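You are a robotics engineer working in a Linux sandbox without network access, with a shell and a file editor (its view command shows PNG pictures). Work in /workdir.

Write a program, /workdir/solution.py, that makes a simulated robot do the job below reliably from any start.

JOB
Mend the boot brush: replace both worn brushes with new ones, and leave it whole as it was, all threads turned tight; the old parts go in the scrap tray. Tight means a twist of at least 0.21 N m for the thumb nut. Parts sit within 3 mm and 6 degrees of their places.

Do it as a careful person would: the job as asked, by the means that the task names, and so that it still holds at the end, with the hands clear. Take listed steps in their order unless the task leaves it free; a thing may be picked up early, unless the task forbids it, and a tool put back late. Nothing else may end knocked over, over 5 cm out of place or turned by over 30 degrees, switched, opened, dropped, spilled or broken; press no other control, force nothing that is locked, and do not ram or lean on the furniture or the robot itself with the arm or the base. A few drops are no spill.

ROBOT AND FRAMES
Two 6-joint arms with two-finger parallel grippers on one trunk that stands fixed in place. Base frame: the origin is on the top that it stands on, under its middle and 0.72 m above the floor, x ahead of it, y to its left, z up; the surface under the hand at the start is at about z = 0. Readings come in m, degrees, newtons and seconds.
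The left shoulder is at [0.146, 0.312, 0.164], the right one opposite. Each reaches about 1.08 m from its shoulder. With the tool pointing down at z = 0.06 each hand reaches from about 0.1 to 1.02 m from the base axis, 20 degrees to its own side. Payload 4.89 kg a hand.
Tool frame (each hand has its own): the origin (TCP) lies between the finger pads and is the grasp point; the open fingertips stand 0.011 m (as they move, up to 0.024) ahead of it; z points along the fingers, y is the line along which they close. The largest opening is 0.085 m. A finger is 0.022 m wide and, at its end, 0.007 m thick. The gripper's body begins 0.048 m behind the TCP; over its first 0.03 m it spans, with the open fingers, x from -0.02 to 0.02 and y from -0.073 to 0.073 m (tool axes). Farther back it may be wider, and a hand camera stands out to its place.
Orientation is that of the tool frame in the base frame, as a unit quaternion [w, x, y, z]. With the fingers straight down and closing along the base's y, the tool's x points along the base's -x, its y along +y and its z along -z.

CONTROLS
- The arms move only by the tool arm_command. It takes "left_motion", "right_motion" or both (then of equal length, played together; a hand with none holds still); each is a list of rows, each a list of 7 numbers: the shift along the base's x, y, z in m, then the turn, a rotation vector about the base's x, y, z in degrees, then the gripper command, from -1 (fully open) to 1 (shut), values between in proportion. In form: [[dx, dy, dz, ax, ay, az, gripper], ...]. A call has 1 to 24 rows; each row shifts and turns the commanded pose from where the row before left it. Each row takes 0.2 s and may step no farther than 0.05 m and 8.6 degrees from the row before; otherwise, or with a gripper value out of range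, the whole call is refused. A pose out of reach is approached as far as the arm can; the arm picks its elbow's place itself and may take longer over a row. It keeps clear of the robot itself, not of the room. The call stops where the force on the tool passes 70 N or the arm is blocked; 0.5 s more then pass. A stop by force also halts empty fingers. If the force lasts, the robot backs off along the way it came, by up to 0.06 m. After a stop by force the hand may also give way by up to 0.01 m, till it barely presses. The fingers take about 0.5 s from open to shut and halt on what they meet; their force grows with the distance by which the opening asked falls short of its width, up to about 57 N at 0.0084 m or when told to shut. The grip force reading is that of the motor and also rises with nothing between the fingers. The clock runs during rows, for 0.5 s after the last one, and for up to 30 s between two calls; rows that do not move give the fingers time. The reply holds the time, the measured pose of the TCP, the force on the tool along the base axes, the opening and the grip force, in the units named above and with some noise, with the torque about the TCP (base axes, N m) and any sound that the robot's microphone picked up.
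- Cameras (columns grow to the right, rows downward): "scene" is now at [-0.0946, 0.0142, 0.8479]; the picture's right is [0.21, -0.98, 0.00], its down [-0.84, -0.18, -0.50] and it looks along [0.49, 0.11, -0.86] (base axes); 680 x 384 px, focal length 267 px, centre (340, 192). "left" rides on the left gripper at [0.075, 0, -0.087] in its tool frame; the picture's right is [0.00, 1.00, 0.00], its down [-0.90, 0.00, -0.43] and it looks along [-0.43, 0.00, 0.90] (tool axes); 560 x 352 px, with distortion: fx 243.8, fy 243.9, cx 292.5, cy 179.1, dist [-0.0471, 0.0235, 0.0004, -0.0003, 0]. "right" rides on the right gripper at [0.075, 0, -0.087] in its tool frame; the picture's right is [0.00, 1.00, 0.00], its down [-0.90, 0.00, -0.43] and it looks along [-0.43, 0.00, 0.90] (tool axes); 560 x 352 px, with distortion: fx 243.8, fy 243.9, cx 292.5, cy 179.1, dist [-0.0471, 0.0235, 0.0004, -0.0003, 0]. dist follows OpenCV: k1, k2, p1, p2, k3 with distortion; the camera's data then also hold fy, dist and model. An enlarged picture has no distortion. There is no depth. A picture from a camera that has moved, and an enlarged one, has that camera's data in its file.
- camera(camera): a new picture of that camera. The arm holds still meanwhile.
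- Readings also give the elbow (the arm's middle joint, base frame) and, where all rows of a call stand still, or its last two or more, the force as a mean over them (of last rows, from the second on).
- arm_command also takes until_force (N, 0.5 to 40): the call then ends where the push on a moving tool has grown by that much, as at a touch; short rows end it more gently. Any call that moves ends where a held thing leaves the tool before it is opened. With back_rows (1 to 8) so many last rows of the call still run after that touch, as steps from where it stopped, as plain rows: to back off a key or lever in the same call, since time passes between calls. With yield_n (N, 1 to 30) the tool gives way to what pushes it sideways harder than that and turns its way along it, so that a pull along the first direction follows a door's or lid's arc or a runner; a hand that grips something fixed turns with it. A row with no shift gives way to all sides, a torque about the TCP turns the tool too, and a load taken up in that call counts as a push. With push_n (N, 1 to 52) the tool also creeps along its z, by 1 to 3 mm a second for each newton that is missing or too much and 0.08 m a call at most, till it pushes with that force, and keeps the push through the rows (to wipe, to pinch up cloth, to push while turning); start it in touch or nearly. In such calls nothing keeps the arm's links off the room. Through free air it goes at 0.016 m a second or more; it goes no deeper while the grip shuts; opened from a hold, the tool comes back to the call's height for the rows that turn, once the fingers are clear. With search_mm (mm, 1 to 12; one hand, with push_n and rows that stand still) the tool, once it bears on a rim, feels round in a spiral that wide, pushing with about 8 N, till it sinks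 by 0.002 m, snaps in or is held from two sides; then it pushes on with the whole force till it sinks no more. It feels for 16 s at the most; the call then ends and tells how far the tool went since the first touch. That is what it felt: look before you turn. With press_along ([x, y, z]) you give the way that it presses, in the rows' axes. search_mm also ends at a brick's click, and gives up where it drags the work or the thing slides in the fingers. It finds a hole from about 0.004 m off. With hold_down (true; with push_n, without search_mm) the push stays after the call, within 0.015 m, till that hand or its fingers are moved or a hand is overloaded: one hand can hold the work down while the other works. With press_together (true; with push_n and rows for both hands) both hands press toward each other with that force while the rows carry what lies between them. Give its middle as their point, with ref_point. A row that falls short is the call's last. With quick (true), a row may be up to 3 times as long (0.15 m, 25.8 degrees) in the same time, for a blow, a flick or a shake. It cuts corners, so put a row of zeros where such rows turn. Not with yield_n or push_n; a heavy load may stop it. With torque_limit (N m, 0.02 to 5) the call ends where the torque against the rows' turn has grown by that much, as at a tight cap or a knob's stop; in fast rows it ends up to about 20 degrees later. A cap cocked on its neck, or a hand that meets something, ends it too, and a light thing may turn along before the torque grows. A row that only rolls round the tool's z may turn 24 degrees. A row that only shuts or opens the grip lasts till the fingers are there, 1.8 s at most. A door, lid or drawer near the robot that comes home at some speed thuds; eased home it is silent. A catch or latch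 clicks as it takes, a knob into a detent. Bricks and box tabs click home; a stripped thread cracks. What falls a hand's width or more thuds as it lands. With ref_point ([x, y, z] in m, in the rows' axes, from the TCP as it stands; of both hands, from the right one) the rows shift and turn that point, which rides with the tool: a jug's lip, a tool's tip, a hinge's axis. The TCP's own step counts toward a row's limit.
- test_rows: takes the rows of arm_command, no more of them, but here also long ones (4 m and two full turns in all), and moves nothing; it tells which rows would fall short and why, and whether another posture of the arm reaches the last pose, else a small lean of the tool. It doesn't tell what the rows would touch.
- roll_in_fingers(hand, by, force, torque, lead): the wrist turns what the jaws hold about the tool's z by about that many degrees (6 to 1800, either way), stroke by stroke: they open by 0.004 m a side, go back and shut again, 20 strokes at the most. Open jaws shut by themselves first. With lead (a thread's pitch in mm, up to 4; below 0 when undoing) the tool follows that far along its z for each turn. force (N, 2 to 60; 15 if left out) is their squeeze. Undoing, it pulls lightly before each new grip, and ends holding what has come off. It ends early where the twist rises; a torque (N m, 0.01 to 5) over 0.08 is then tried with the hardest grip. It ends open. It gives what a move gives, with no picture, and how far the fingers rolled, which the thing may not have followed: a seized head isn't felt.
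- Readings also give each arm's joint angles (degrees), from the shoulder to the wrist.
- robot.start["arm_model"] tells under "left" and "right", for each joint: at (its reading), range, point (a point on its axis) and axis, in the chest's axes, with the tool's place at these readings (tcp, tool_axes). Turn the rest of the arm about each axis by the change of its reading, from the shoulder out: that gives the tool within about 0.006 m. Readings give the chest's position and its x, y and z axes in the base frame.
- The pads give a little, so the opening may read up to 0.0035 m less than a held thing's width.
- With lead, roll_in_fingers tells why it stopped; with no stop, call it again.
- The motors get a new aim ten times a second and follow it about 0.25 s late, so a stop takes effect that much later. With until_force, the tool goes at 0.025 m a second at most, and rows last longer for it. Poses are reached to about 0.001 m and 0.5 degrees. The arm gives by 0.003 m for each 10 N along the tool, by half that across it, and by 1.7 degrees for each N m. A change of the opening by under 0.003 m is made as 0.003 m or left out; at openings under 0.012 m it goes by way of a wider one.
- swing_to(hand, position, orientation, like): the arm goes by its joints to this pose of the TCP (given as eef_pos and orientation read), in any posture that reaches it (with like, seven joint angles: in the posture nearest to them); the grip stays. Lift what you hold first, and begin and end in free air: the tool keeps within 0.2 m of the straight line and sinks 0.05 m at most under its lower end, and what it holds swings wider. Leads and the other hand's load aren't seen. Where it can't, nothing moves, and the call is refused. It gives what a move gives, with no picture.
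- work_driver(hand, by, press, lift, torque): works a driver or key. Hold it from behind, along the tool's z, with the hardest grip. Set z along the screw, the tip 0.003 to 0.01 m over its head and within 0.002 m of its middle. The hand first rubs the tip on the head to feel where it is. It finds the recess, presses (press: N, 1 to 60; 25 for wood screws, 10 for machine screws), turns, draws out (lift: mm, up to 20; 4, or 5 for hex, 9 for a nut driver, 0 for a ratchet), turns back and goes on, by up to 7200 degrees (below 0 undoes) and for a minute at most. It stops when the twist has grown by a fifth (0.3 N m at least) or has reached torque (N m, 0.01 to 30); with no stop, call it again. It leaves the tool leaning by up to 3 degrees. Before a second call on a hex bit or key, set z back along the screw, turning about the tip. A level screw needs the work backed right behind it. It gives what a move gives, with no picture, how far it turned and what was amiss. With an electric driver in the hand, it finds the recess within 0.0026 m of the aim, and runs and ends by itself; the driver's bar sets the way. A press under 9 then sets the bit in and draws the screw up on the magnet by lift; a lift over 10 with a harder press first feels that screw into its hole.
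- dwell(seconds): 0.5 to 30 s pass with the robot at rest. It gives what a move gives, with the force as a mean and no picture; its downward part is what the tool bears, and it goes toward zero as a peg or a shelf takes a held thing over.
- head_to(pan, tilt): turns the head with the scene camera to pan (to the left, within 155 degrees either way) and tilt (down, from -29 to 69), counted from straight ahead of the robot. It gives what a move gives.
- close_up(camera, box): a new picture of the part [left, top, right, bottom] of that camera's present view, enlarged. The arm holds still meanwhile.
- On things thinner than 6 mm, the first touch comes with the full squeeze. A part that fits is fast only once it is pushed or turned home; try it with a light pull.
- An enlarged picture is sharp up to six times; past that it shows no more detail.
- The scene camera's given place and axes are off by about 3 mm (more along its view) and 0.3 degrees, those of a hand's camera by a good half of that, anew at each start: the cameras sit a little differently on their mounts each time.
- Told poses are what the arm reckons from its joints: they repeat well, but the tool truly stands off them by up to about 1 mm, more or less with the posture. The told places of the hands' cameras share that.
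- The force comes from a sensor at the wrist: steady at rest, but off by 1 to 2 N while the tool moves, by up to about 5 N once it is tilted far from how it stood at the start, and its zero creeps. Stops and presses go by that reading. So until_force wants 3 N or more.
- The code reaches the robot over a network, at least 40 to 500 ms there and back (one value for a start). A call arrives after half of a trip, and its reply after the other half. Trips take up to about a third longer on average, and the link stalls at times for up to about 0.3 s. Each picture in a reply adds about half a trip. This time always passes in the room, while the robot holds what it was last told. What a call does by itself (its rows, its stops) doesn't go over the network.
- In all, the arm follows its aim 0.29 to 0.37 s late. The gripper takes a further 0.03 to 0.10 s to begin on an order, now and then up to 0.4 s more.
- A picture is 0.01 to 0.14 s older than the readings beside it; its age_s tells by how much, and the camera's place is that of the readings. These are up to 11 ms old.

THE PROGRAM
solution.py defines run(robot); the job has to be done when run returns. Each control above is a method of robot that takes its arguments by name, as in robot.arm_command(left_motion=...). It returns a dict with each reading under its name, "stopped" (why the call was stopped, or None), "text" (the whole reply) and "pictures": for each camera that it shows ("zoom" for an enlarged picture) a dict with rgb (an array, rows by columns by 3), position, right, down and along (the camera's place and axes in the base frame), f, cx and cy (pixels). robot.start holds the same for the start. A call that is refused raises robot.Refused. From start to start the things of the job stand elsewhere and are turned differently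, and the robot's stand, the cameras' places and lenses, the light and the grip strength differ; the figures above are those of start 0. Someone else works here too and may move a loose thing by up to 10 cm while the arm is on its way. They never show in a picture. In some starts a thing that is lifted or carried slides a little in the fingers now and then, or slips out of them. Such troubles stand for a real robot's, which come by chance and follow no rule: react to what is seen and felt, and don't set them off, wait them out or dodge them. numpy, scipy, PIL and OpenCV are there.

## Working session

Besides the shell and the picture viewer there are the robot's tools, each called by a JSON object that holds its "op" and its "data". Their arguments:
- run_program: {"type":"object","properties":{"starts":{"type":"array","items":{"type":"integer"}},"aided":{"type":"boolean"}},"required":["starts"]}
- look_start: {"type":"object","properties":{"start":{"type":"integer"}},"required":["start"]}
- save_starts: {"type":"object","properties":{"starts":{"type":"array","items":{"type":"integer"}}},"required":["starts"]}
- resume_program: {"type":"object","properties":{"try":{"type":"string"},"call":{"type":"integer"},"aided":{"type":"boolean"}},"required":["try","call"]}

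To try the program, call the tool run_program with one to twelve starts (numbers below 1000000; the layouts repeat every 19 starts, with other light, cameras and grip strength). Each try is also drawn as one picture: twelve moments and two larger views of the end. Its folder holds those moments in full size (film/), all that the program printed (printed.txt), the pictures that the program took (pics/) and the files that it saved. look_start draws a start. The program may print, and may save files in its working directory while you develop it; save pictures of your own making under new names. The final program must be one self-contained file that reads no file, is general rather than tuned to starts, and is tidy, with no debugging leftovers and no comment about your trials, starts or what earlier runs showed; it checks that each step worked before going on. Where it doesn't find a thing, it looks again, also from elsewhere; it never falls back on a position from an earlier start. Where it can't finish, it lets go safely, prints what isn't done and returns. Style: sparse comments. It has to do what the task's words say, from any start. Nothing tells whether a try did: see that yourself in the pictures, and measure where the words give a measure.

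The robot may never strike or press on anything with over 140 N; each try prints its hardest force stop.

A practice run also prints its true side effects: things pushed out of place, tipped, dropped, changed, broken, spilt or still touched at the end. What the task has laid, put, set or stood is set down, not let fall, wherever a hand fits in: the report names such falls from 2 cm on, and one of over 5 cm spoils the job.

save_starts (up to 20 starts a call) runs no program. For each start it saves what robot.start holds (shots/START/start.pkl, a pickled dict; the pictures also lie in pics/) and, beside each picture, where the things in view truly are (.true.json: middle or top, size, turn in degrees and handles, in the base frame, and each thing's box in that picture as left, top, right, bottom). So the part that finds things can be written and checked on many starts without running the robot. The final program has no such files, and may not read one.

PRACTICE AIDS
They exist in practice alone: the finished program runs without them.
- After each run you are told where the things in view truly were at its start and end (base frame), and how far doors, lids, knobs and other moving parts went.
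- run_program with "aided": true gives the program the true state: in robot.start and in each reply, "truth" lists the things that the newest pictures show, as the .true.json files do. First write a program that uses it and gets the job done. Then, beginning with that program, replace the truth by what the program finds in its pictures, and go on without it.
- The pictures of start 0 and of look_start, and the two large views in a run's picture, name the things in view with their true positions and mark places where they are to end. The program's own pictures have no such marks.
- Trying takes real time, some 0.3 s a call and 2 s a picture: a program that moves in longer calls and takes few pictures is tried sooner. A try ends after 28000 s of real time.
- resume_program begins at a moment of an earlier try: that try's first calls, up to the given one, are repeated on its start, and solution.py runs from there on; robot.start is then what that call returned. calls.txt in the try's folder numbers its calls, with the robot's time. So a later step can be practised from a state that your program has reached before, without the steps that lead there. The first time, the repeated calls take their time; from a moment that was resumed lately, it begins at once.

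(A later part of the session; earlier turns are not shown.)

```bash
cd /workdir; W=200 dev/sl 018_start32 018_start35 | cut -c1-190 | grep -v 'nut \[' | head -50; grep -c 'test ' runs/018*/log.txt
```

```text
== 018_start32
[ 452.6|c194] DROP clamp row 4 of 7
[ 456.8|c195] !! Trouble('the clamp slipped out of the fingers')
[ 473.5|c205] search clamp#0
    FIT34 v[30, 31] clamp frame [388.6 77.1 40.6][13.6 1.2 0.1] val 0.95 e 0.58 l 0.74 b 0.40 err [-0.4 -0.9 -0.6] yaw -90.0 tilt 14 [0.43, 0.95]
    FIT36 v[32, 33] clamp frame [388.6 77.7 40.1][13. 0.1 0. ] val 1.02 e 0.65 l 0.76 b 0.40 err [-0.4 -0.3 -0.9] yaw -90.0 tilt 14 [0.5, 1.02]
[ 567.9|c309] DROP worn brush row 2 of 11
[ 572.2|c310] !! Trouble('the worn brush slipped out of the fingers')
[ 594.6|c324] search worn brush#1
    FIT55 v[48, 49] worn brush [545.9 -30.8 88.8][57. 42. 67.2]v val 0.84 e 0.50 l 0.67 b 0.21 err [175.9 -37.8 51.8] yaw 104.0 tilt 90 [0.57, 0.69, 0.73, 0.7, 0.84, 0.66]
    FIT62 v[50, 51] worn brush [518.7 -26.6 52.7][-83.9 -1.1 -90.2] val 0.88 e 0.82 l 0.12 b 0.06 err [148.7 -33.6 15.7] yaw 104.0 tilt 90 [0.71, 0.64, 0.78, 0.78, 0.84, 0.88]
    FIT66 v[52, 53] worn brush [569.8 -39. 77.8][2.6 36.3 2. ] val 0.80 e 0.54 l 0.52 b 0.38 err [199.8 -46. 40.8] yaw 104.0 tilt 90 [0.66, 0.77, 0.64, 0.8, 0.7, 0.71]
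    FIT73 v[54, 55] worn brush [598.2 -51.4 92.3][48.6 -38.2 119.1] val 0.88 e 0.77 l 0.22 b 0.17 err [228.2 -58.4 55.3] yaw 104.0 tilt 90 [0.72, 0.57, 0.6, 0.7, 0.88, 0.78]
    FIT76 v[56, 57] worn brush [369.7 5.4 36.4][88.9 0.5 176.8] val 0.97 e 0.72 l 0.50 b 0.24 err [-0.3 -1.6 -0.6] yaw 104.0 tilt 90 [0.72, 0.97, 0.6, 0.66, 0.77, 0.74]
    FIT82 v[58, 59] worn brush [370.1 6.4 38.2][88.9 0.4 176.7]v val 0.76 e 0.54 l 0.44 b 0.10 err [0.1 -0.6 1.2] yaw 104.0 tilt 90 [0.64, 0.76, 0.66, 0.69, 0.76, 0.69]
    FIT89 v[60, 61] worn brush [227.8 416.7 41.4][-84.7 -0.1 89.9]v val 0.78 e 0.51 l 0.53 b 0.05 err [-142.2 124.7 -32.6] yaw -90.0 tilt 0 [0.28, 0.69, 0.78, 0.62, 0.67, 0.72]
    FIT95 v[62, 63] worn brush [227. 466.2 40. ][-84.6 0.4 90.2] val 0.79 e 0.50 l 0.59 b 0.06 err [-143. 174.2 -34. ] yaw -90.0 tilt 0 [0.49, 0.73, 0.79, 0.56, 0.73, 0.79]
    FIT101 v[64, 65] worn brush [224.3 467.2 35.8][-88.3 1. 90.2]v val 0.76 e 0.50 l 0.53 b 0.05 err [-145.7 175.2 -38.2] yaw -90.0 tilt 0 [0.52, 0.7, 0.76, 0.66, 0.66, 0.76]
[ 774.5|c388] !! Trouble('there is no room to take the worn brush')
[ 790.6|c399] search worn brush#1
    FIT117 v[75, 76] worn brush [555.4 -40.4 106.3][1.3 43.1 2.6] val 0.80 e 0.51 l 0.58 b 0.39 err [185.4 -47.4 69.3] yaw 104.0 tilt 90 [0.66, 0.78, 0.7, 0.8, 0.78, 0.71]
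    FIT124 v[77, 78] worn brush [586.1 -17.5 113.8][51.9 38.5 64.1] val 0.89 e 0.80 l 0.18 b 0.16 err [216.1 -24.5 76.8] yaw 104.0 tilt 90 [0.71, 0.7, 0.6, 0.8, 0.89, 0.75]
    FIT128 v[79, 80] worn brush [497.8 -278.2 33.9][-88. 1.5 -89.4]v val 0.73 e 0.56 l 0.34 b 0.09 err [127.8 -285.2 -3.1] yaw 104.0 tilt 90 [0.64, 0.65, 0.73, 0.71, 0.71, 0.71]
    FIT137 v[81, 82] worn brush [144.6 -369.4 -12.2][-72.6 -12.9 179.6]v val 0.58 e 0.35 l 0.47 b 0.39 err [-225.4 -376.4 -49.2] yaw 104.0 tilt 90 [0.46, 0.45, 0.5, 0.56, 0.57, 0.58]
    FIT139 v[83, 84] worn brush [370. 5.6 36.4][88.5 0.2 176.5] val 1.00 e 0.74 l 0.53 b 0.24 err [0. -1.4 -0.6] yaw 104.0 tilt 90 [0.68, 1.0, 0.83, 0.6, 0.76, 0.8]
    FIT148 v[85, 86] worn brush [369.7 6.3 38.4][88.7 0.7 176.5] val 0.78 e 0.56 l 0.43 b 0.09 err [-0.3 -0.7 1.4] yaw 104.0 tilt 90 [0.67, 0.77, 0.68, 0.65, 0.78, 0.68]
    FIT152 v[87, 88] worn brush [228.3 432.2 42.7][-84.7 -0.1 89.9] val 0.78 e 0.48 l 0.59 b 0.06 err [-141.7 140.2 -31.3] yaw -90.0 tilt 0 [0.61, 0.7, 0.78, 0.74, 0.69, 0.74]
    FIT160 v[89, 90] worn brush [373.8 314.4 117.8][73.4 -0.5 0.3] val 0.74 e 0.53 l 0.42 b 0.09 err [3.8 22.4 43.8] yaw -90.0 tilt 0 [0.36, 0.58, 0.59, 0.72, 0.74, 0.7]
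    FIT166 v[91, 92] worn brush [243.7 445.8 100.1][75.1 -2.2 -89.4] val 0.93 e 0.72 l 0.41 b 0.01 err [-126.3 153.8 26.1] yaw -90.0 tilt 0 [0.51, 0.71, 0.84, 0.57, 0.93, 0.83]
    FIT172 v[93, 94] worn brush [224.8 472.3 38.3][86.1 -4.7 -88.9]v val 0.94 e 0.76 l 0.36 b 0.03 err [-145.2 180.3 -35.7] yaw -90.0 tilt 0 [0.54, 0.69, 0.73, 0.68, 0.94, 0.74]
[ 979.5|c467] !! Trouble('there is no room to take the worn brush')
[ 995.6|c478] search worn brush#1
    FIT186 v[104, 105] worn brush [567. -38.1 36. ][44.6 43.4 55.5] val 0.87 e 0.60 l 0.55 b 0.14 err [197. -45.1 -1. ] yaw 104.0 tilt 90 [0.64, 0.81, 0.68, 0.87, 0.83, 0.79]
    FIT193 v[106, 107] worn brush [570.7 -55.9 36. ][64.7 -40.3 107.1]v val 1.07 e 0.81 l 0.54 b 0.15 err [200.7 -62.9 -1. ] yaw 104.0 tilt 90 [0.76, 0.73, 0.7, 0.86, 1.07, 0.83]
[1051.2|c504] !! Trouble('there is no room to take the worn brush')
[1067.6|c515] search worn brush#1
    FIT205 v[117, 118] worn brush [368.8 6. 38.9][88.2 0.5 176.7] val 0.80 e 0.57 l 0.45 b 0.14 err [-1.2 -1. 1.9] yaw 104.0 tilt 90 [0.67, 0.8, 0.67, 0.69, 0.75, 0.77]
    FIT211 v[119, 120] worn brush [370. 6.1 37.9][88.8 0.2 176.6]v val 0.77 e 0.57 l 0.40 b 0.10 err [0. -0.9 0.9] yaw 104.0 tilt 90 [0.64, 0.77, 0.67, 0.62, 0.77, 0.68]
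    FIT220 v[121, 122] worn brush [556.1 -53.8 127.2][83.3 -35.8 -153.8] val 0.82 e 0.55 l 0.55 b 0.10 err [186.1 -60.8 90.2] yaw 104.0 tilt 90 [0.48, 0.71, 0.74, 0.65, 0.82, 0.68]
    FIT226 v[123, 124] worn brush [579.5 -55.9 128.5][48.7 -46.4 122.5]v val 0.95 e 0.83 l 0.24 b 0.18 err [209.5 -62.9 91.5] yaw 104.0 tilt 90 [0.66, 0.65, 0.59, 0.89, 0.95, 0.7]
[1168.2|c553] !! Trouble('there is no room to take the worn brush')
== 018_start35
[ 221.6|c95] DROP thumb nut row 6 of 7
[ 225.5|c96] !! Trouble('the thumb nut slipped out of the fingers')
[ 261.6|c115] search thumb nut#6
[ 319.4|c155] search thumb nut#6
[ 365.4|c175] !! Trouble('the fingers missed the thumb nut')
[ 401.5|c193] search thumb nut#6
[ 537.1|c249] DROP thumb nut row 1 of 10
[ 541.2|c250] !! Trouble('the thumb nut slipped out of the fingers')
runs/018_start32/log.txt:52
runs/018_start33/log.txt:20
runs/018_start34/log.txt:174
runs/018_start35/log.txt:248
```

```bash
cd /workdir && ls dev runs && wc -l dev/part1.py dev/part2.py && cat dev/build.sh
```

```text
dev:
base.py
build.sh
final_017.py
harness.py
lg
lib.py
mock.py
mont.py
mounts.pkl
part1.py
part1.v16
part2.py
part2.v16
rv.py
sl
stats.py
t1.py
t10.py
t11.py
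t12.py
t13.py
t14.py
t2.py
t3.py
t4.py
t5.py
t6.py
t7.py
t8.py
t9.py
tv.py
wides.py
x1.py
x2.py
x3.py
x4.py
zooms.py

runs:
002_start1
003_start0
004_start0
005_start0
006_start0
007_start0
008_start1
008_start10
008_start11
008_start12
008_start15
008_start16
008_start2
008_start3
008_start4
008_start6
008_start7
008_start8
009_start13
009_start14
009_start5
009_start9
010_start17
010_start18
011_start0
011_start13
011_start16
011_start5
012_start0
012_start13
012_start16
012_start5
013_start0
014_start0
014_start13
014_start16
014_start5
015_start20
015_start21
015_start22
015_start23
016_start24
016_start25
016_start26
016_start27
017_start28
017_start29
017_start30
017_start31
018_start32
018_start33
018_start34
018_start35
019_start33
019_start34
020_start26
020_start33
  472 dev/part1.py
  854 dev/part2.py
 1326 total
#!/bin/bash
cd /workdir
if [ "$1" = final ]; then cat dev/part1.py dev/part2.py > solution.py; else cat dev/part1.py dev/part2.py dev/harness.py $1 > solution.py; fi
cat dev/part1.py dev/part2.py > dev/lib.py
python -c "import ast;ast.parse(open('solution.py').read())" && wc -l solution.py
```

```bash
cd /workdir && cat dev/part1.py
```

```text
import copy
from contextlib import suppress
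from dataclasses import dataclass
from functools import lru_cache, partial
from itertools import combinations, product

import cv2
import numpy as np
from scipy.optimize import least_squares
from scipy.spatial.transform import Rotation

MM = 0.001
RNG = np.random.default_rng(0)
inv, norm = np.linalg.inv, np.linalg.norm


# ---------------------------------------------------------------- poses (4 x 4)

def placed(position, rotation):
    result = np.eye(4)
    result[:3, :3], result[:3, 3] = rotation.as_matrix(), position
    return result


def pose(position=(0, 0, 0), roll=0.0, pitch=0.0, yaw=0.0):
    return placed(position, Rotation.from_euler("xyz", [roll, pitch, yaw], degrees=True))


def poses(steps):
    result = np.tile(np.eye(4), (len(steps), 1, 1))
    result[:, :3, :3] = Rotation.from_euler("xyz", steps[:, 3:], degrees=True).as_matrix()
    result[:, :3, 3] = steps[:, :3]
    return result


def carried(where, points):
    return np.asarray(points) @ where[:3, :3].T + where[:3, 3]


def yaw_of(where):
    return np.degrees(np.arctan2(-where[0, 1], where[1, 1]))


def is_level(where):
    return abs(where[2, 2]) > 0.98


def raised(where, height):
    return pose([0, 0, height]) @ where


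def turn_between(start, goal):
    return Rotation.from_matrix(goal[:3, :3] @ start[:3, :3].T).as_rotvec(degrees=True)


def gap(one, other):
    """The distance and the angle between two poses."""
    return norm(one[:3, 3] - other[:3, 3]), norm(turn_between(one, other))


# ---------------------------------------------------------------- shapes

# Hue (degrees), saturation, value and roughness of each kind of surface.
LOOKS = {
    "green": ((95, 155), (0.3, 0.7), (0.15, 1), (0, 1)),
    "red": ((-15, 12), (0.6, 1), (0.1, 1), (0, 1)),
    "wood": ((20, 34), (0.42, 0.72), (0.3, 1), (0, 1)),
    "brass": ((30, 62), (0.62, 1), (0.3, 1), (0, 1)),
    "old wood": ((20, 38), (0.28, 0.55), (0.15, 0.75), (0, 0.6)),
    "grey": ((18, 45), (0.12, 0.5), (0.08, 0.6), (0.55, 1)),
    "bed": ((10, 30), (0.3, 0.85), (0, 0.4), (0.45, 1)),
    "steel": ((-60, 300), (0, 0.33), (0.3, 1), (0, 1)),
    "rim": ((-60, 300), (0, 0.28), (0.3, 1), (0, 1)),
    "mat": ((35, 220), (0, 0.3), (0.05, 0.6), (0, 0.4)),
}


def rectangle(x0, x1, y0, y1):
    return np.array([[x0, y0], [x1, y0], [x1, y1], [x0, y1]]) * MM


def polygon(radius, sides, centre=(0, 0)):
    angles = np.arange(sides) * 2 * np.pi / sides
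    return (np.c_[np.cos(angles), np.sin(angles)] * radius + centre) * MM


def along(start, end, step):
    count = max(1, round(norm(end - start) / step))
    return start + np.outer((np.arange(count) + 0.5) / count, end - start)


class Shape:
    """A part as boxes, with sample points on its edges and its faces. Sizes are given in mm."""

    def __init__(self, step):
        self.step = step * MM
        self.boxes = np.zeros((0, 2, 3))
        self.edges = np.zeros((0, 4, 3))  # point, direction, normals of the two faces
        self.faces = np.zeros((0, 2, 3))  # point, normal
        self.looks = np.zeros(0, int)

    def line(self, start, end, normal, other):
        rows = [[point, (end - start) / norm(end - start), normal, other] for point in along(start, end, self.step)]
        self.edges = np.concatenate([self.edges, rows])

    def ring(self, outline, z, up=1, wall=True):
        for a, b in zip(outline, np.roll(outline, -1, 0)):
            side = np.r_[b[1] - a[1], a[0] - b[0], 0] / norm(b - a)
            self.line(np.r_[a, z * MM], np.r_[b, z * MM], [0, 0, up], side if wall else [0, 0, up])
        return self

    def paint(self, points, normal, look):
        self.faces = np.concatenate([self.faces, [[point, normal] for point in points]])
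        self.looks = np.r_[self.looks, [list(LOOKS).index(look)] * len(points)]

    def prism(self, outline, z0, z1, look=None, edges=True):
        low, high = np.r_[outline.min(0), z0 * MM], np.r_[outline.max(0), z1 * MM]
        self.boxes = np.concatenate([self.boxes, [[(low + high) / 2, (high - low) / 2]]])
        sides = [np.r_[b[1] - a[1], a[0] - b[0], 0] / norm(b - a) for a, b in zip(outline, np.roll(outline, -1, 0))]
        if edges:
            self.ring(outline, z1).ring(outline, z0, -1)
            for k in range(4 * (len(outline) == 4)):
                self.line(np.r_[outline[k], z0 * MM], np.r_[outline[k], z1 * MM], sides[k - 1], sides[k])
        if look:
            step = 2.5 * self.step
            if len(outline) == 4:
                flat = [[x, y] for x, in along(low[:1], high[:1], step) for y, in along(low[1:2], high[1:2], step)]
            else:
                flat = outline.mean(0) * 0.35 + outline * 0.65
            self.paint([[x, y, z1 * MM] for x, y in flat], [0, 0, 1], look)
            self.paint([[x, y, z0 * MM] for x, y in flat], [0, 0, -1], look)
            for a, b, side in zip(outline, np.roll(outline, -1, 0), sides):
                self.paint([[x, y, (z0 + z1) / 2 * MM] for x, y in along(a, b, step)], side, look)
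        return self

    def hole(self, centre, radius, z, points=16):
        outline = polygon(radius, points, centre)
        return self.ring(outline, z, 1, False).ring(outline, -z, -1, False)

    def add(self, other, where):
        turn, shift = where[:3, :3].T, where[:3, 3]
        edges, faces = other.edges @ turn, other.faces @ turn
        edges[:, 0] += shift
        faces[:, 0] += shift
        boxes = np.stack([other.boxes[:, 0] @ turn + shift, other.boxes[:, 1] @ abs(turn)], 1)
        self.boxes, self.edges = np.concatenate([self.boxes, boxes]), np.concatenate([self.edges, edges])
        self.faces, self.looks = np.concatenate([self.faces, faces]), np.r_[self.looks, other.looks]
        return self

    def corners(self):
        return self.boxes[:, None, 0] + self.boxes[:, None, 1] * list(product((-1, 1), repeat=3))

    def points(self):
        return np.concatenate([*self.corners(), self.edges[::2, 0], self.faces[:, 0]])

    def distance(self, points):
        """From points in the shape's own axes to its nearest box; below 0 inside."""
        gap = abs(points[..., None, :] - self.boxes[:, 0]) - self.boxes[:, 1]
        return (norm(np.maximum(gap, 0), axis=-1) + np.minimum(gap.max(-1), 0)).min(-1)

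    def hides(self, points, eye):
        """Whether one of the boxes lies between each point and the eye."""
        ray = (eye - points)[:, None] + 1e-9
        half = self.boxes[:, 1] - 0.5 * MM
        t0, t1 = ((self.boxes[:, 0] + sign * half - points[:, None]) / ray for sign in (-1, 1))
        enter, leave = np.minimum(t0, t1).max(-1), np.maximum(t0, t1).min(-1)
        return ((enter < leave) & (leave > 0) & (enter < 1)).any(-1)

    def exposed(self):
        """Leaves out the samples where two of the boxes join."""
        point, _, one, other = self.edges.transpose(1, 0, 2)
        outside = [self.distance(point + (a * one + b * other) * MM) > 0 for a, b in ((1, -0.3), (-0.3, 1))]
        self.edges = self.edges[outside[0] & outside[1]]
        keep = self.distance(self.faces[:, 0] + self.faces[:, 1] * 2 * MM) > 0
        self.faces, self.looks = self.faces[keep], self.looks[keep]
        return self


# The sizes of the product's parts.
STUDS = np.array([[-58, -96], [58, -96], [58, 96], [-58, 96]])
WALL_TOP, STUD_TOP = 48, 107


def nut_shape():
    shape = Shape(2).prism(polygon(15, 12), -3.2, 7.2, "brass")
    shape.boxes[0] = [[0, 0, 0], [14.5 * MM, 14.5 * MM, 8 * MM]]
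    shape.ring(polygon(14.2, 12), 8, 1, False).ring(polygon(14.2, 12), -4, -1, False).ring(polygon(8.5, 24), -8, -1, False)
    return shape.hole((0, 0), 5, 8, 24)


def brush_shape(wood, bristles):
    shape = Shape(5).prism(rectangle(-85, 85, -28, 0), -17, 17, wood)
    shape.prism(rectangle(-80, 80, 0, 28), -14, 14, bristles, edges=False)
    return shape.hole((-58, -14), 5, 17).hole((58, -14), 5, 17)


def clamp_shape():
    shape = Shape(7).prism(rectangle(85, 99, -110, 110), -6, 6, "green")
    for y in (-96, 96):
        shape.prism(rectangle(-85, 85, y - 14, y + 14), -6, 6, "green").hole((-58, y), 5.2, 6).hole((58, y), 5.2, 6)
    return shape.exposed()


def stud_shape():
    shape = Shape(1).ring(polygon(3, 24), 0, 1, False).ring(polygon(4, 24), -2.3, 1, False)
    return shape.prism(polygon(2.8, 8), WALL_TOP - STUD_TOP, -3, edges=False)


def frame_shape():
    shape = Shape(8).prism(rectangle(-100, 100, -118, 118), 0, 10)
    shape.prism(rectangle(-90, 90, -64, 64), 10, 45, "bed", edges=False)
    for y in (-95, 95):
        shape.prism(rectangle(-90, 90, y - 15, y + 15), 10, WALL_TOP, "green")
    for stud in STUDS:
        shape.prism(polygon(4, 8, stud), WALL_TOP, STUD_TOP, edges=False)
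    return shape


def tray_shape():
    shape = Shape(8).prism(rectangle(-115, 115, -90, 90), 0, 4, "steel", edges=False)
    for wall in ((-115, -112, -90, 90), (112, 115, -90, 90), (-115, 115, -90, -87), (-115, 115, 87, 90)):
        shape.prism(rectangle(*wall), 4, 26, edges=False)
    shape.paint([[x * MM, y * MM, 26 * MM] for x in (-112, 112) for y in range(-70, 71, 10)], [0, 0, 1], "rim")
    return shape.ring(rectangle(-116, 116, -91, 91), 26, 1, False).ring(rectangle(-112.5, 112.5, -87, 87), 26, 1, False)


def board_shape():
    outline = rectangle(-134, 134, -464, 464)
    return Shape(20).prism(outline, -20, 0, "mat", edges=False).ring(outline, 0).ring(outline, -1)


NUT, CLAMP, STUD, FRAME, TRAY, BOARD = nut_shape(), clamp_shape(), stud_shape(), frame_shape(), tray_shape(), board_shape()
NEW_BRUSH, WORN_BRUSH = brush_shape("wood", "red"), brush_shape("old wood", "grey")


# ---------------------------------------------------------------- pictures

BINS = 8
SPREADS = (4.0, 1.5)


def sample(image, spots):
    spots = spots.astype(np.float32)
    return cv2.remap(image, spots[..., 0], spots[..., 1], cv2.INTER_LINEAR, borderMode=cv2.BORDER_REPLICATE)


def told_pose(picture):
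    return placed(picture["position"], Rotation.from_matrix(np.c_[picture["right"], picture["down"], picture["along"]]))


class View:
    """A picture without distortion, the camera's pose, and maps of its edges and surfaces."""

    def __init__(self, picture, where, blockers=()):
        self.pose = where
        self.f, self.centre = picture["f"], np.array([picture["cx"], picture["cy"]])
        rgb = np.ascontiguousarray(picture["rgb"], np.uint8)
        if picture.get("dist") is not None:
            lens = np.array([[self.f, 0, self.centre[0]], [0, picture.get("fy", self.f), self.centre[1]], [0, 0, 1]])
            ideal = np.array([[self.f, 0, self.centre[0]], [0, self.f, self.centre[1]], [0, 0, 1]])
            rgb = cv2.undistort(rgb, lens, np.array(picture["dist"], float), None, ideal)
        self.rgb = rgb
        self.size = np.array(rgb.shape[1::-1])
        self.free = np.pad(~self.outline(blockers)[3:-3, 3:-3], 3)
        self.tone = cv2.GaussianBlur(np.log(rgb.astype(np.float32) + 25), (0, 0), 0.8)
        self.make_maps()

    def make_maps(self):
        gx, gy = (cv2.Sobel(self.tone, cv2.CV_32F, *order, scale=1 / 8) for order in ((1, 0), (0, 1)))
        xx, xy, yy = (gx * gx).mean(2), (gx * gy).mean(2), (gy * gy).mean(2)
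        strength = np.tanh(np.sqrt(xx + yy) / 0.05)
        angle = np.arctan2(2 * xy, xx - yy) / 2
        layers = [strength * np.cos(angle - k * np.pi / BINS) ** 16 for k in range(BINS)]
        self.edge_maps = []
        for spread in SPREADS:
            kernel = cv2.getStructuringElement(cv2.MORPH_ELLIPSE, (2 * int(spread * 0.7) + 1,) * 2)
            wide = [cv2.GaussianBlur(cv2.dilate(layer.astype(np.float32), kernel), (0, 0), spread * 0.6) for layer in layers]
            self.edge_maps.append(np.stack([layer - 0.7 * cv2.blur(layer, (31, 31)) for layer in wide]))
        hsv = cv2.cvtColor(cv2.GaussianBlur(self.rgb.astype(np.float32) / 255, (0, 0), 1.2), cv2.COLOR_RGB2HSV)
        traits = ((hsv[..., 0] + 60) % 360 - 60, hsv[..., 1], hsv[..., 2], cv2.medianBlur(strength.astype(np.float32), 5))
        self.look_maps = np.stack([
            np.prod([np.clip(1 - np.maximum(low - trait, trait - high) / soft, 0, 1)
                     for trait, (low, high), soft in zip(traits, ranges, (7, 0.1, 0.12, 0.3))], 0)
            for ranges in LOOKS.values()])

    def outline(self, hulls):
        mask = np.zeros(self.rgb.shape[:2], np.uint8)
        for points in hulls:
            spots, depth = self.project(points)
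            if (depth > 0.01).sum() > 2:
                cv2.fillConvexPoly(mask, cv2.convexHull(spots[depth > 0.01].astype(np.int32)), 1)
        return mask > 0

    def without(self, hulls):
        """A copy in which nothing can be found where these other things show."""
        other, keep = copy.copy(self), ~self.outline(hulls)
        other.edge_maps, other.look_maps = [maps * keep for maps in self.edge_maps], self.look_maps * keep
        return other

    def project(self, points):
        local = carried(inv(self.pose), points)
        return self.f * local[..., :2] / np.maximum(local[..., 2:], 1e-3) + self.centre, local[..., 2]

    def pixels(self, local):
        """Whole pixels of points in the camera's axes, and whether these are in free view."""
        depth = np.maximum(local[:, 2], 1e-3)
        u = np.clip(self.f * local[:, 0] / depth + self.centre[0] + 0.5, 0, self.size[0] - 1).astype(np.int32)
        v = np.clip(self.f * local[:, 1] / depth + self.centre[1] + 0.5, 0, self.size[1] - 1).astype(np.int32)
        return u, v, self.free[v, u]

    def agreement(self, edges, faces, looks, trials, level):
        """For each trial pose, the summed evidence and the count of the samples in view: edges, then each look."""
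        local = (inv(self.pose) @ trials).astype(np.float32)
        turn, shift = local[:, :3, :3], local[:, :3, 3:]
        eye = -(turn * shift).sum(1)
        edges, faces = edges.astype(np.float32), faces.astype(np.float32)

        def facing(points, normals):
            return eye @ normals.T > (points * normals).sum(1)

        at, way = turn @ edges[:, 0].T + shift, turn @ edges[:, 1].T
        u, v, seen = self.pixels(at)
        seen &= facing(edges[:, 0], edges[:, 2]) | facing(edges[:, 0], edges[:, 3])
        angle = np.arctan2(way[:, 1] * at[:, 2] - at[:, 1] * way[:, 2], way[:, 0] * at[:, 2] - at[:, 0] * way[:, 2])
        bins = np.rint(angle * (BINS / np.pi) + BINS / 2).astype(np.int32) % BINS
        evidence, count = (self.edge_maps[level][bins, v, u] * seen).sum(1), seen.sum(1)
        u, v, seen = self.pixels(turn @ faces[:, 0].T + shift)
        seen &= facing(faces[:, 0], faces[:, 1])
        kinds = (looks[:, None] == np.unique(looks)).astype(np.float32)
        return np.array([np.c_[evidence, self.look_maps[looks, v, u] * seen @ kinds], np.c_[count, seen @ kinds]])

    def match_edges(self, shape, where, reach):
        """Pairs the shape's visible edge samples with the picture's edges up to reach pixels away."""
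        eye = carried(inv(where), self.pose[:3, 3])
        point, way, one, other = shape.edges.transpose(1, 0, 2)
        sight = (eye - point) / norm(eye - point, axis=1)[:, None]
        u, v, seen = self.pixels(carried(inv(self.pose) @ where, point)[:, :, None])
        seen = seen[:, 0] & (np.maximum((sight * one).sum(1), (sight * other).sum(1)) > 0.1)
        if len(shape.boxes) > 1:
            seen &= ~shape.hides(point, eye)
        point, way = point[seen], way[seen]
        if not len(point):
            return point, np.zeros((0, 2)), np.zeros((0, 2)), np.zeros(0)
        spot = self.project(carried(where, point))[0]
        tangent = self.project(carried(where, point + 1e-4 * way))[0] - spot
        tangent /= norm(tangent, axis=1)[:, None] + 1e-12
        normal = tangent[:, ::-1] * [1, -1]
        offsets = np.arange(-reach - 1, reach + 1.01, 0.5)
        line = spot[:, None] + offsets[:, None] * normal[:, None]
        profile = sum(sample(self.tone, line + side * tangent[:, None]) for side in (-1, 0, 1)) / 3
        slope = norm(profile[:, 2:] - profile[:, :-2], axis=2) / np.sqrt(3)
        before, middle, after = slope[:, :-2], slope[:, 1:-1], slope[:, 2:]
        offsets = offsets[2:-2]
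        peaks = np.tanh(middle / 0.06) * (middle >= before) * (middle > after) * (middle > 0.008)
        best = (peaks * np.exp(-(offsets / reach) ** 2)).argmax(1)
        pick = np.arange(len(best)), best
        fine = 0.25 * (before[pick] - after[pick]) / np.minimum(before[pick] - 2 * middle[pick] + after[pick], -1e-9)
        found = spot + (offsets[best] + np.clip(fine, -0.25, 0.25))[:, None] * normal
        return point, found, normal, np.sqrt(peaks[pick])


class Fit:
    """The pose of a shape that best explains some views, within limits (mm, degrees) about a guess."""

    NUDGE = np.array([1e-5] * 3 + [1e-2] * 3)

    def __init__(self, shape, views, guess, limits, seeds=2000, pivot=None, clearance=None):
        self.shape, self.views, self.clearance = shape, views, clearance
        self.pivot = pose(guess[:3, 3]) if pivot is None else pivot
        self.base = inv(self.pivot) @ guess
        self.limits = np.maximum(np.array(limits) * [MM, MM, MM, 1, 1, 1], 1e-9)
        finalists = [self.refine(step) for step in self.search(seeds)]
        self.value, self.edge, self.look, self.breadth, self.pose = max(finalists, key=lambda entry: entry[0])

    def place(self, steps):
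        return self.pivot @ poses(steps.reshape(-1, 6)) @ self.base

    def evidence(self, steps, level, budget):
        """How well the edges and the surfaces agree with each trial."""
        shape, trials = self.shape, self.place(steps)
        edges, faces = (slice(None, None, max(1, len(points) // budget) | 1) for points in (shape.edges, shape.faces))
        edges, looks, faces = shape.edges[edges], shape.looks[faces], shape.faces[faces]
        sums, counts = np.concatenate([sum(view.agreement(edges, faces, looks, trials[k:k + 2000], level) for view in self.views)
                                       for k in range(0, len(trials), 2000)], 1)
        edge = sums[:, 0] / np.maximum(counts[:, 0], 0.4 * len(edges))
        if not len(faces):
            return edge, np.ones(len(trials))
        kinds = (sums[:, 1:] + 0.3) / (counts[:, 1:] + 1)
        return edge, (kinds.mean(1) + kinds.min(1)) / 2

    def buried(self, steps):
        """How deep each trial puts the shape into other things, from 0 to 1."""
        if self.clearance is None:
            return 0
        trials, (middle, half) = self.place(steps), self.shape.boxes.transpose(1, 0, 2)
        probes = np.concatenate([middle + half * [x, 0, z] for x in (-0.55, 0.55) for z in (-1, 0, 1)])
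        depth = -self.clearance(probes @ trials[:, :3, :3].transpose(0, 2, 1) + trials[:, None, :3, 3]).min(1)
        return np.clip((depth / MM - 1.5) / 5, 0, 1)

    def score(self, steps, level, budget):
        edge, look = self.evidence(steps, level, budget)
        return 2 * edge + look - 3 * self.buried(steps)

    def strides(self, steps):
        """For each trial, a basis of changes that move its outline by about a pixel."""
        points = self.shape.edges[::len(self.shape.edges) // 20, 0]
        trials = self.place(steps[:, None] + np.r_[np.zeros((1, 6)), np.diag(self.NUDGE)])
        points = points @ trials[:, :3, :3].transpose(0, 2, 1) + trials[:, None, :3, 3]
        spots = np.concatenate([view.project(points)[0] for view in self.views], 1).reshape(len(steps), 7, -1)
        slopes = (spots[:, 1:] - spots[:, :1]) * (self.limits / self.NUDGE)[:, None]
        metric = slopes @ slopes.transpose(0, 2, 1) / spots.shape[2] * 2 + 64 * np.eye(6)
        return inv(np.linalg.cholesky(metric)) * self.limits

    def search(self, seeds):
        steps = np.r_[np.zeros((1, 6)), RNG.uniform(-1, 1, (seeds, 6)) * self.limits]
        scores = self.score(steps, 0, 70)
        for keep, jump, level in ((150, 6, 0), (100, 5, 0), (60, 4, 0), (40, 3, 0), (30, 3, 1), (20, 2, 1), (12, 1, 1)):
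            parents, count = steps[np.argsort(-scores)[:keep]], 1800 // keep
            changes = RNG.normal(size=(keep, count, 6)) * RNG.uniform(0, jump, (keep, count, 1))
            changes[:, 0] = 0
            broods = np.clip(parents[:, None] + changes @ self.strides(parents), -1.3 * self.limits, 1.3 * self.limits)
            scores = self.score(broods, level, 150).reshape(keep, count)
            steps, scores = broods[np.arange(keep), scores.argmax(1)], scores.max(1)
        return steps[np.argsort(-scores)[:5]]

    def misses(self, pairs, step):
        where = self.place(step)[0]
        return np.concatenate([((view.project(carried(where, point))[0] - found) * normal).sum(1)
                               for view, (point, found, normal, _) in zip(self.views, pairs)])

    def refine(self, step):
        for reach in (3, 2.5, 2, 2, 1.5):
            pairs = [view.match_edges(self.shape, self.place(step)[0], reach) for view in self.views]
            strength = np.concatenate([pair[3] for pair in pairs])
            miss = self.misses(pairs, step)
            slopes = np.stack([self.misses(pairs, step + d) - miss for d in np.diag(self.NUDGE)], 1) * self.limits / self.NUDGE
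            change = np.zeros(6)
            for _ in range(3):
                weight = strength / (1 + ((miss + slopes @ change) / (0.3 * reach)) ** 2)
                normal = slopes.T * weight @ slopes + 4 * np.eye(6)
                change = -np.linalg.solve(normal, slopes.T @ (weight * miss) + 4 * step / self.limits)
            step = step + change * self.limits
        matched = strength * np.exp(-self.misses(pairs, step) ** 2)
        edge = matched.sum() / max(len(matched), 0.3 * len(self.shape.edges))
        look = self.evidence(step, 1, 1000)[1][0]
        normals = np.concatenate([pair[2] for pair in pairs])
        breadth = np.linalg.eigvalsh(normals.T * matched @ normals)[0] / (matched.sum() + 1e-9)  # 0 for parallel lines
        return edge + 0.5 * look - np.sum(self.buried(step)), edge, look, breadth, self.place(step)[0]


def camera_drift(tools, views, eye):
    """How the camera's told place is shifted against the arm's own readings, from views at several turns of the wrist."""
    terms = np.concatenate([np.c_[tool[:2, :2], np.eye(2)] for tool in tools])
    gaps = np.concatenate([(view.pose - tool @ eye)[:2, 3] for tool, view in zip(tools, views)])
    return np.r_[np.linalg.solve(terms.T @ terms + 0.05 * np.eye(4), terms.T @ gaps)[2:], 0]


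def camera_mount(views, fits, height):
    """The camera's true pose against its told one, from views of one nut whose height is about known."""
    seen = [carried(inv(view.pose), fit.pose[:3, 3]) for view, fit in zip(views, fits)]

    def misses(values):
        mount = poses(values[None, :6] * [MM, MM, MM, 1, 1, 1])[0]
        result = [values[:6] / [2, 2, 3, 0.25, 0.25, 0.25], [(values[8] - height / MM) / 0.5]]
        for view, point in zip(views, seen):
            miss = (carried(inv(view.pose @ mount), values[6:] * MM) - point) / MM
            depth = miss @ point / norm(point)
            result += [(miss - depth * point / norm(point)) / 0.1, [depth / 0.5]]
        return np.concatenate(result)

    best = least_squares(misses, np.r_[np.zeros(6), fits[0].pose[:3, 3] / MM], loss="soft_l1")
    return poses(best.x[None, :6] * [MM, MM, MM, 1, 1, 1])[0]
```

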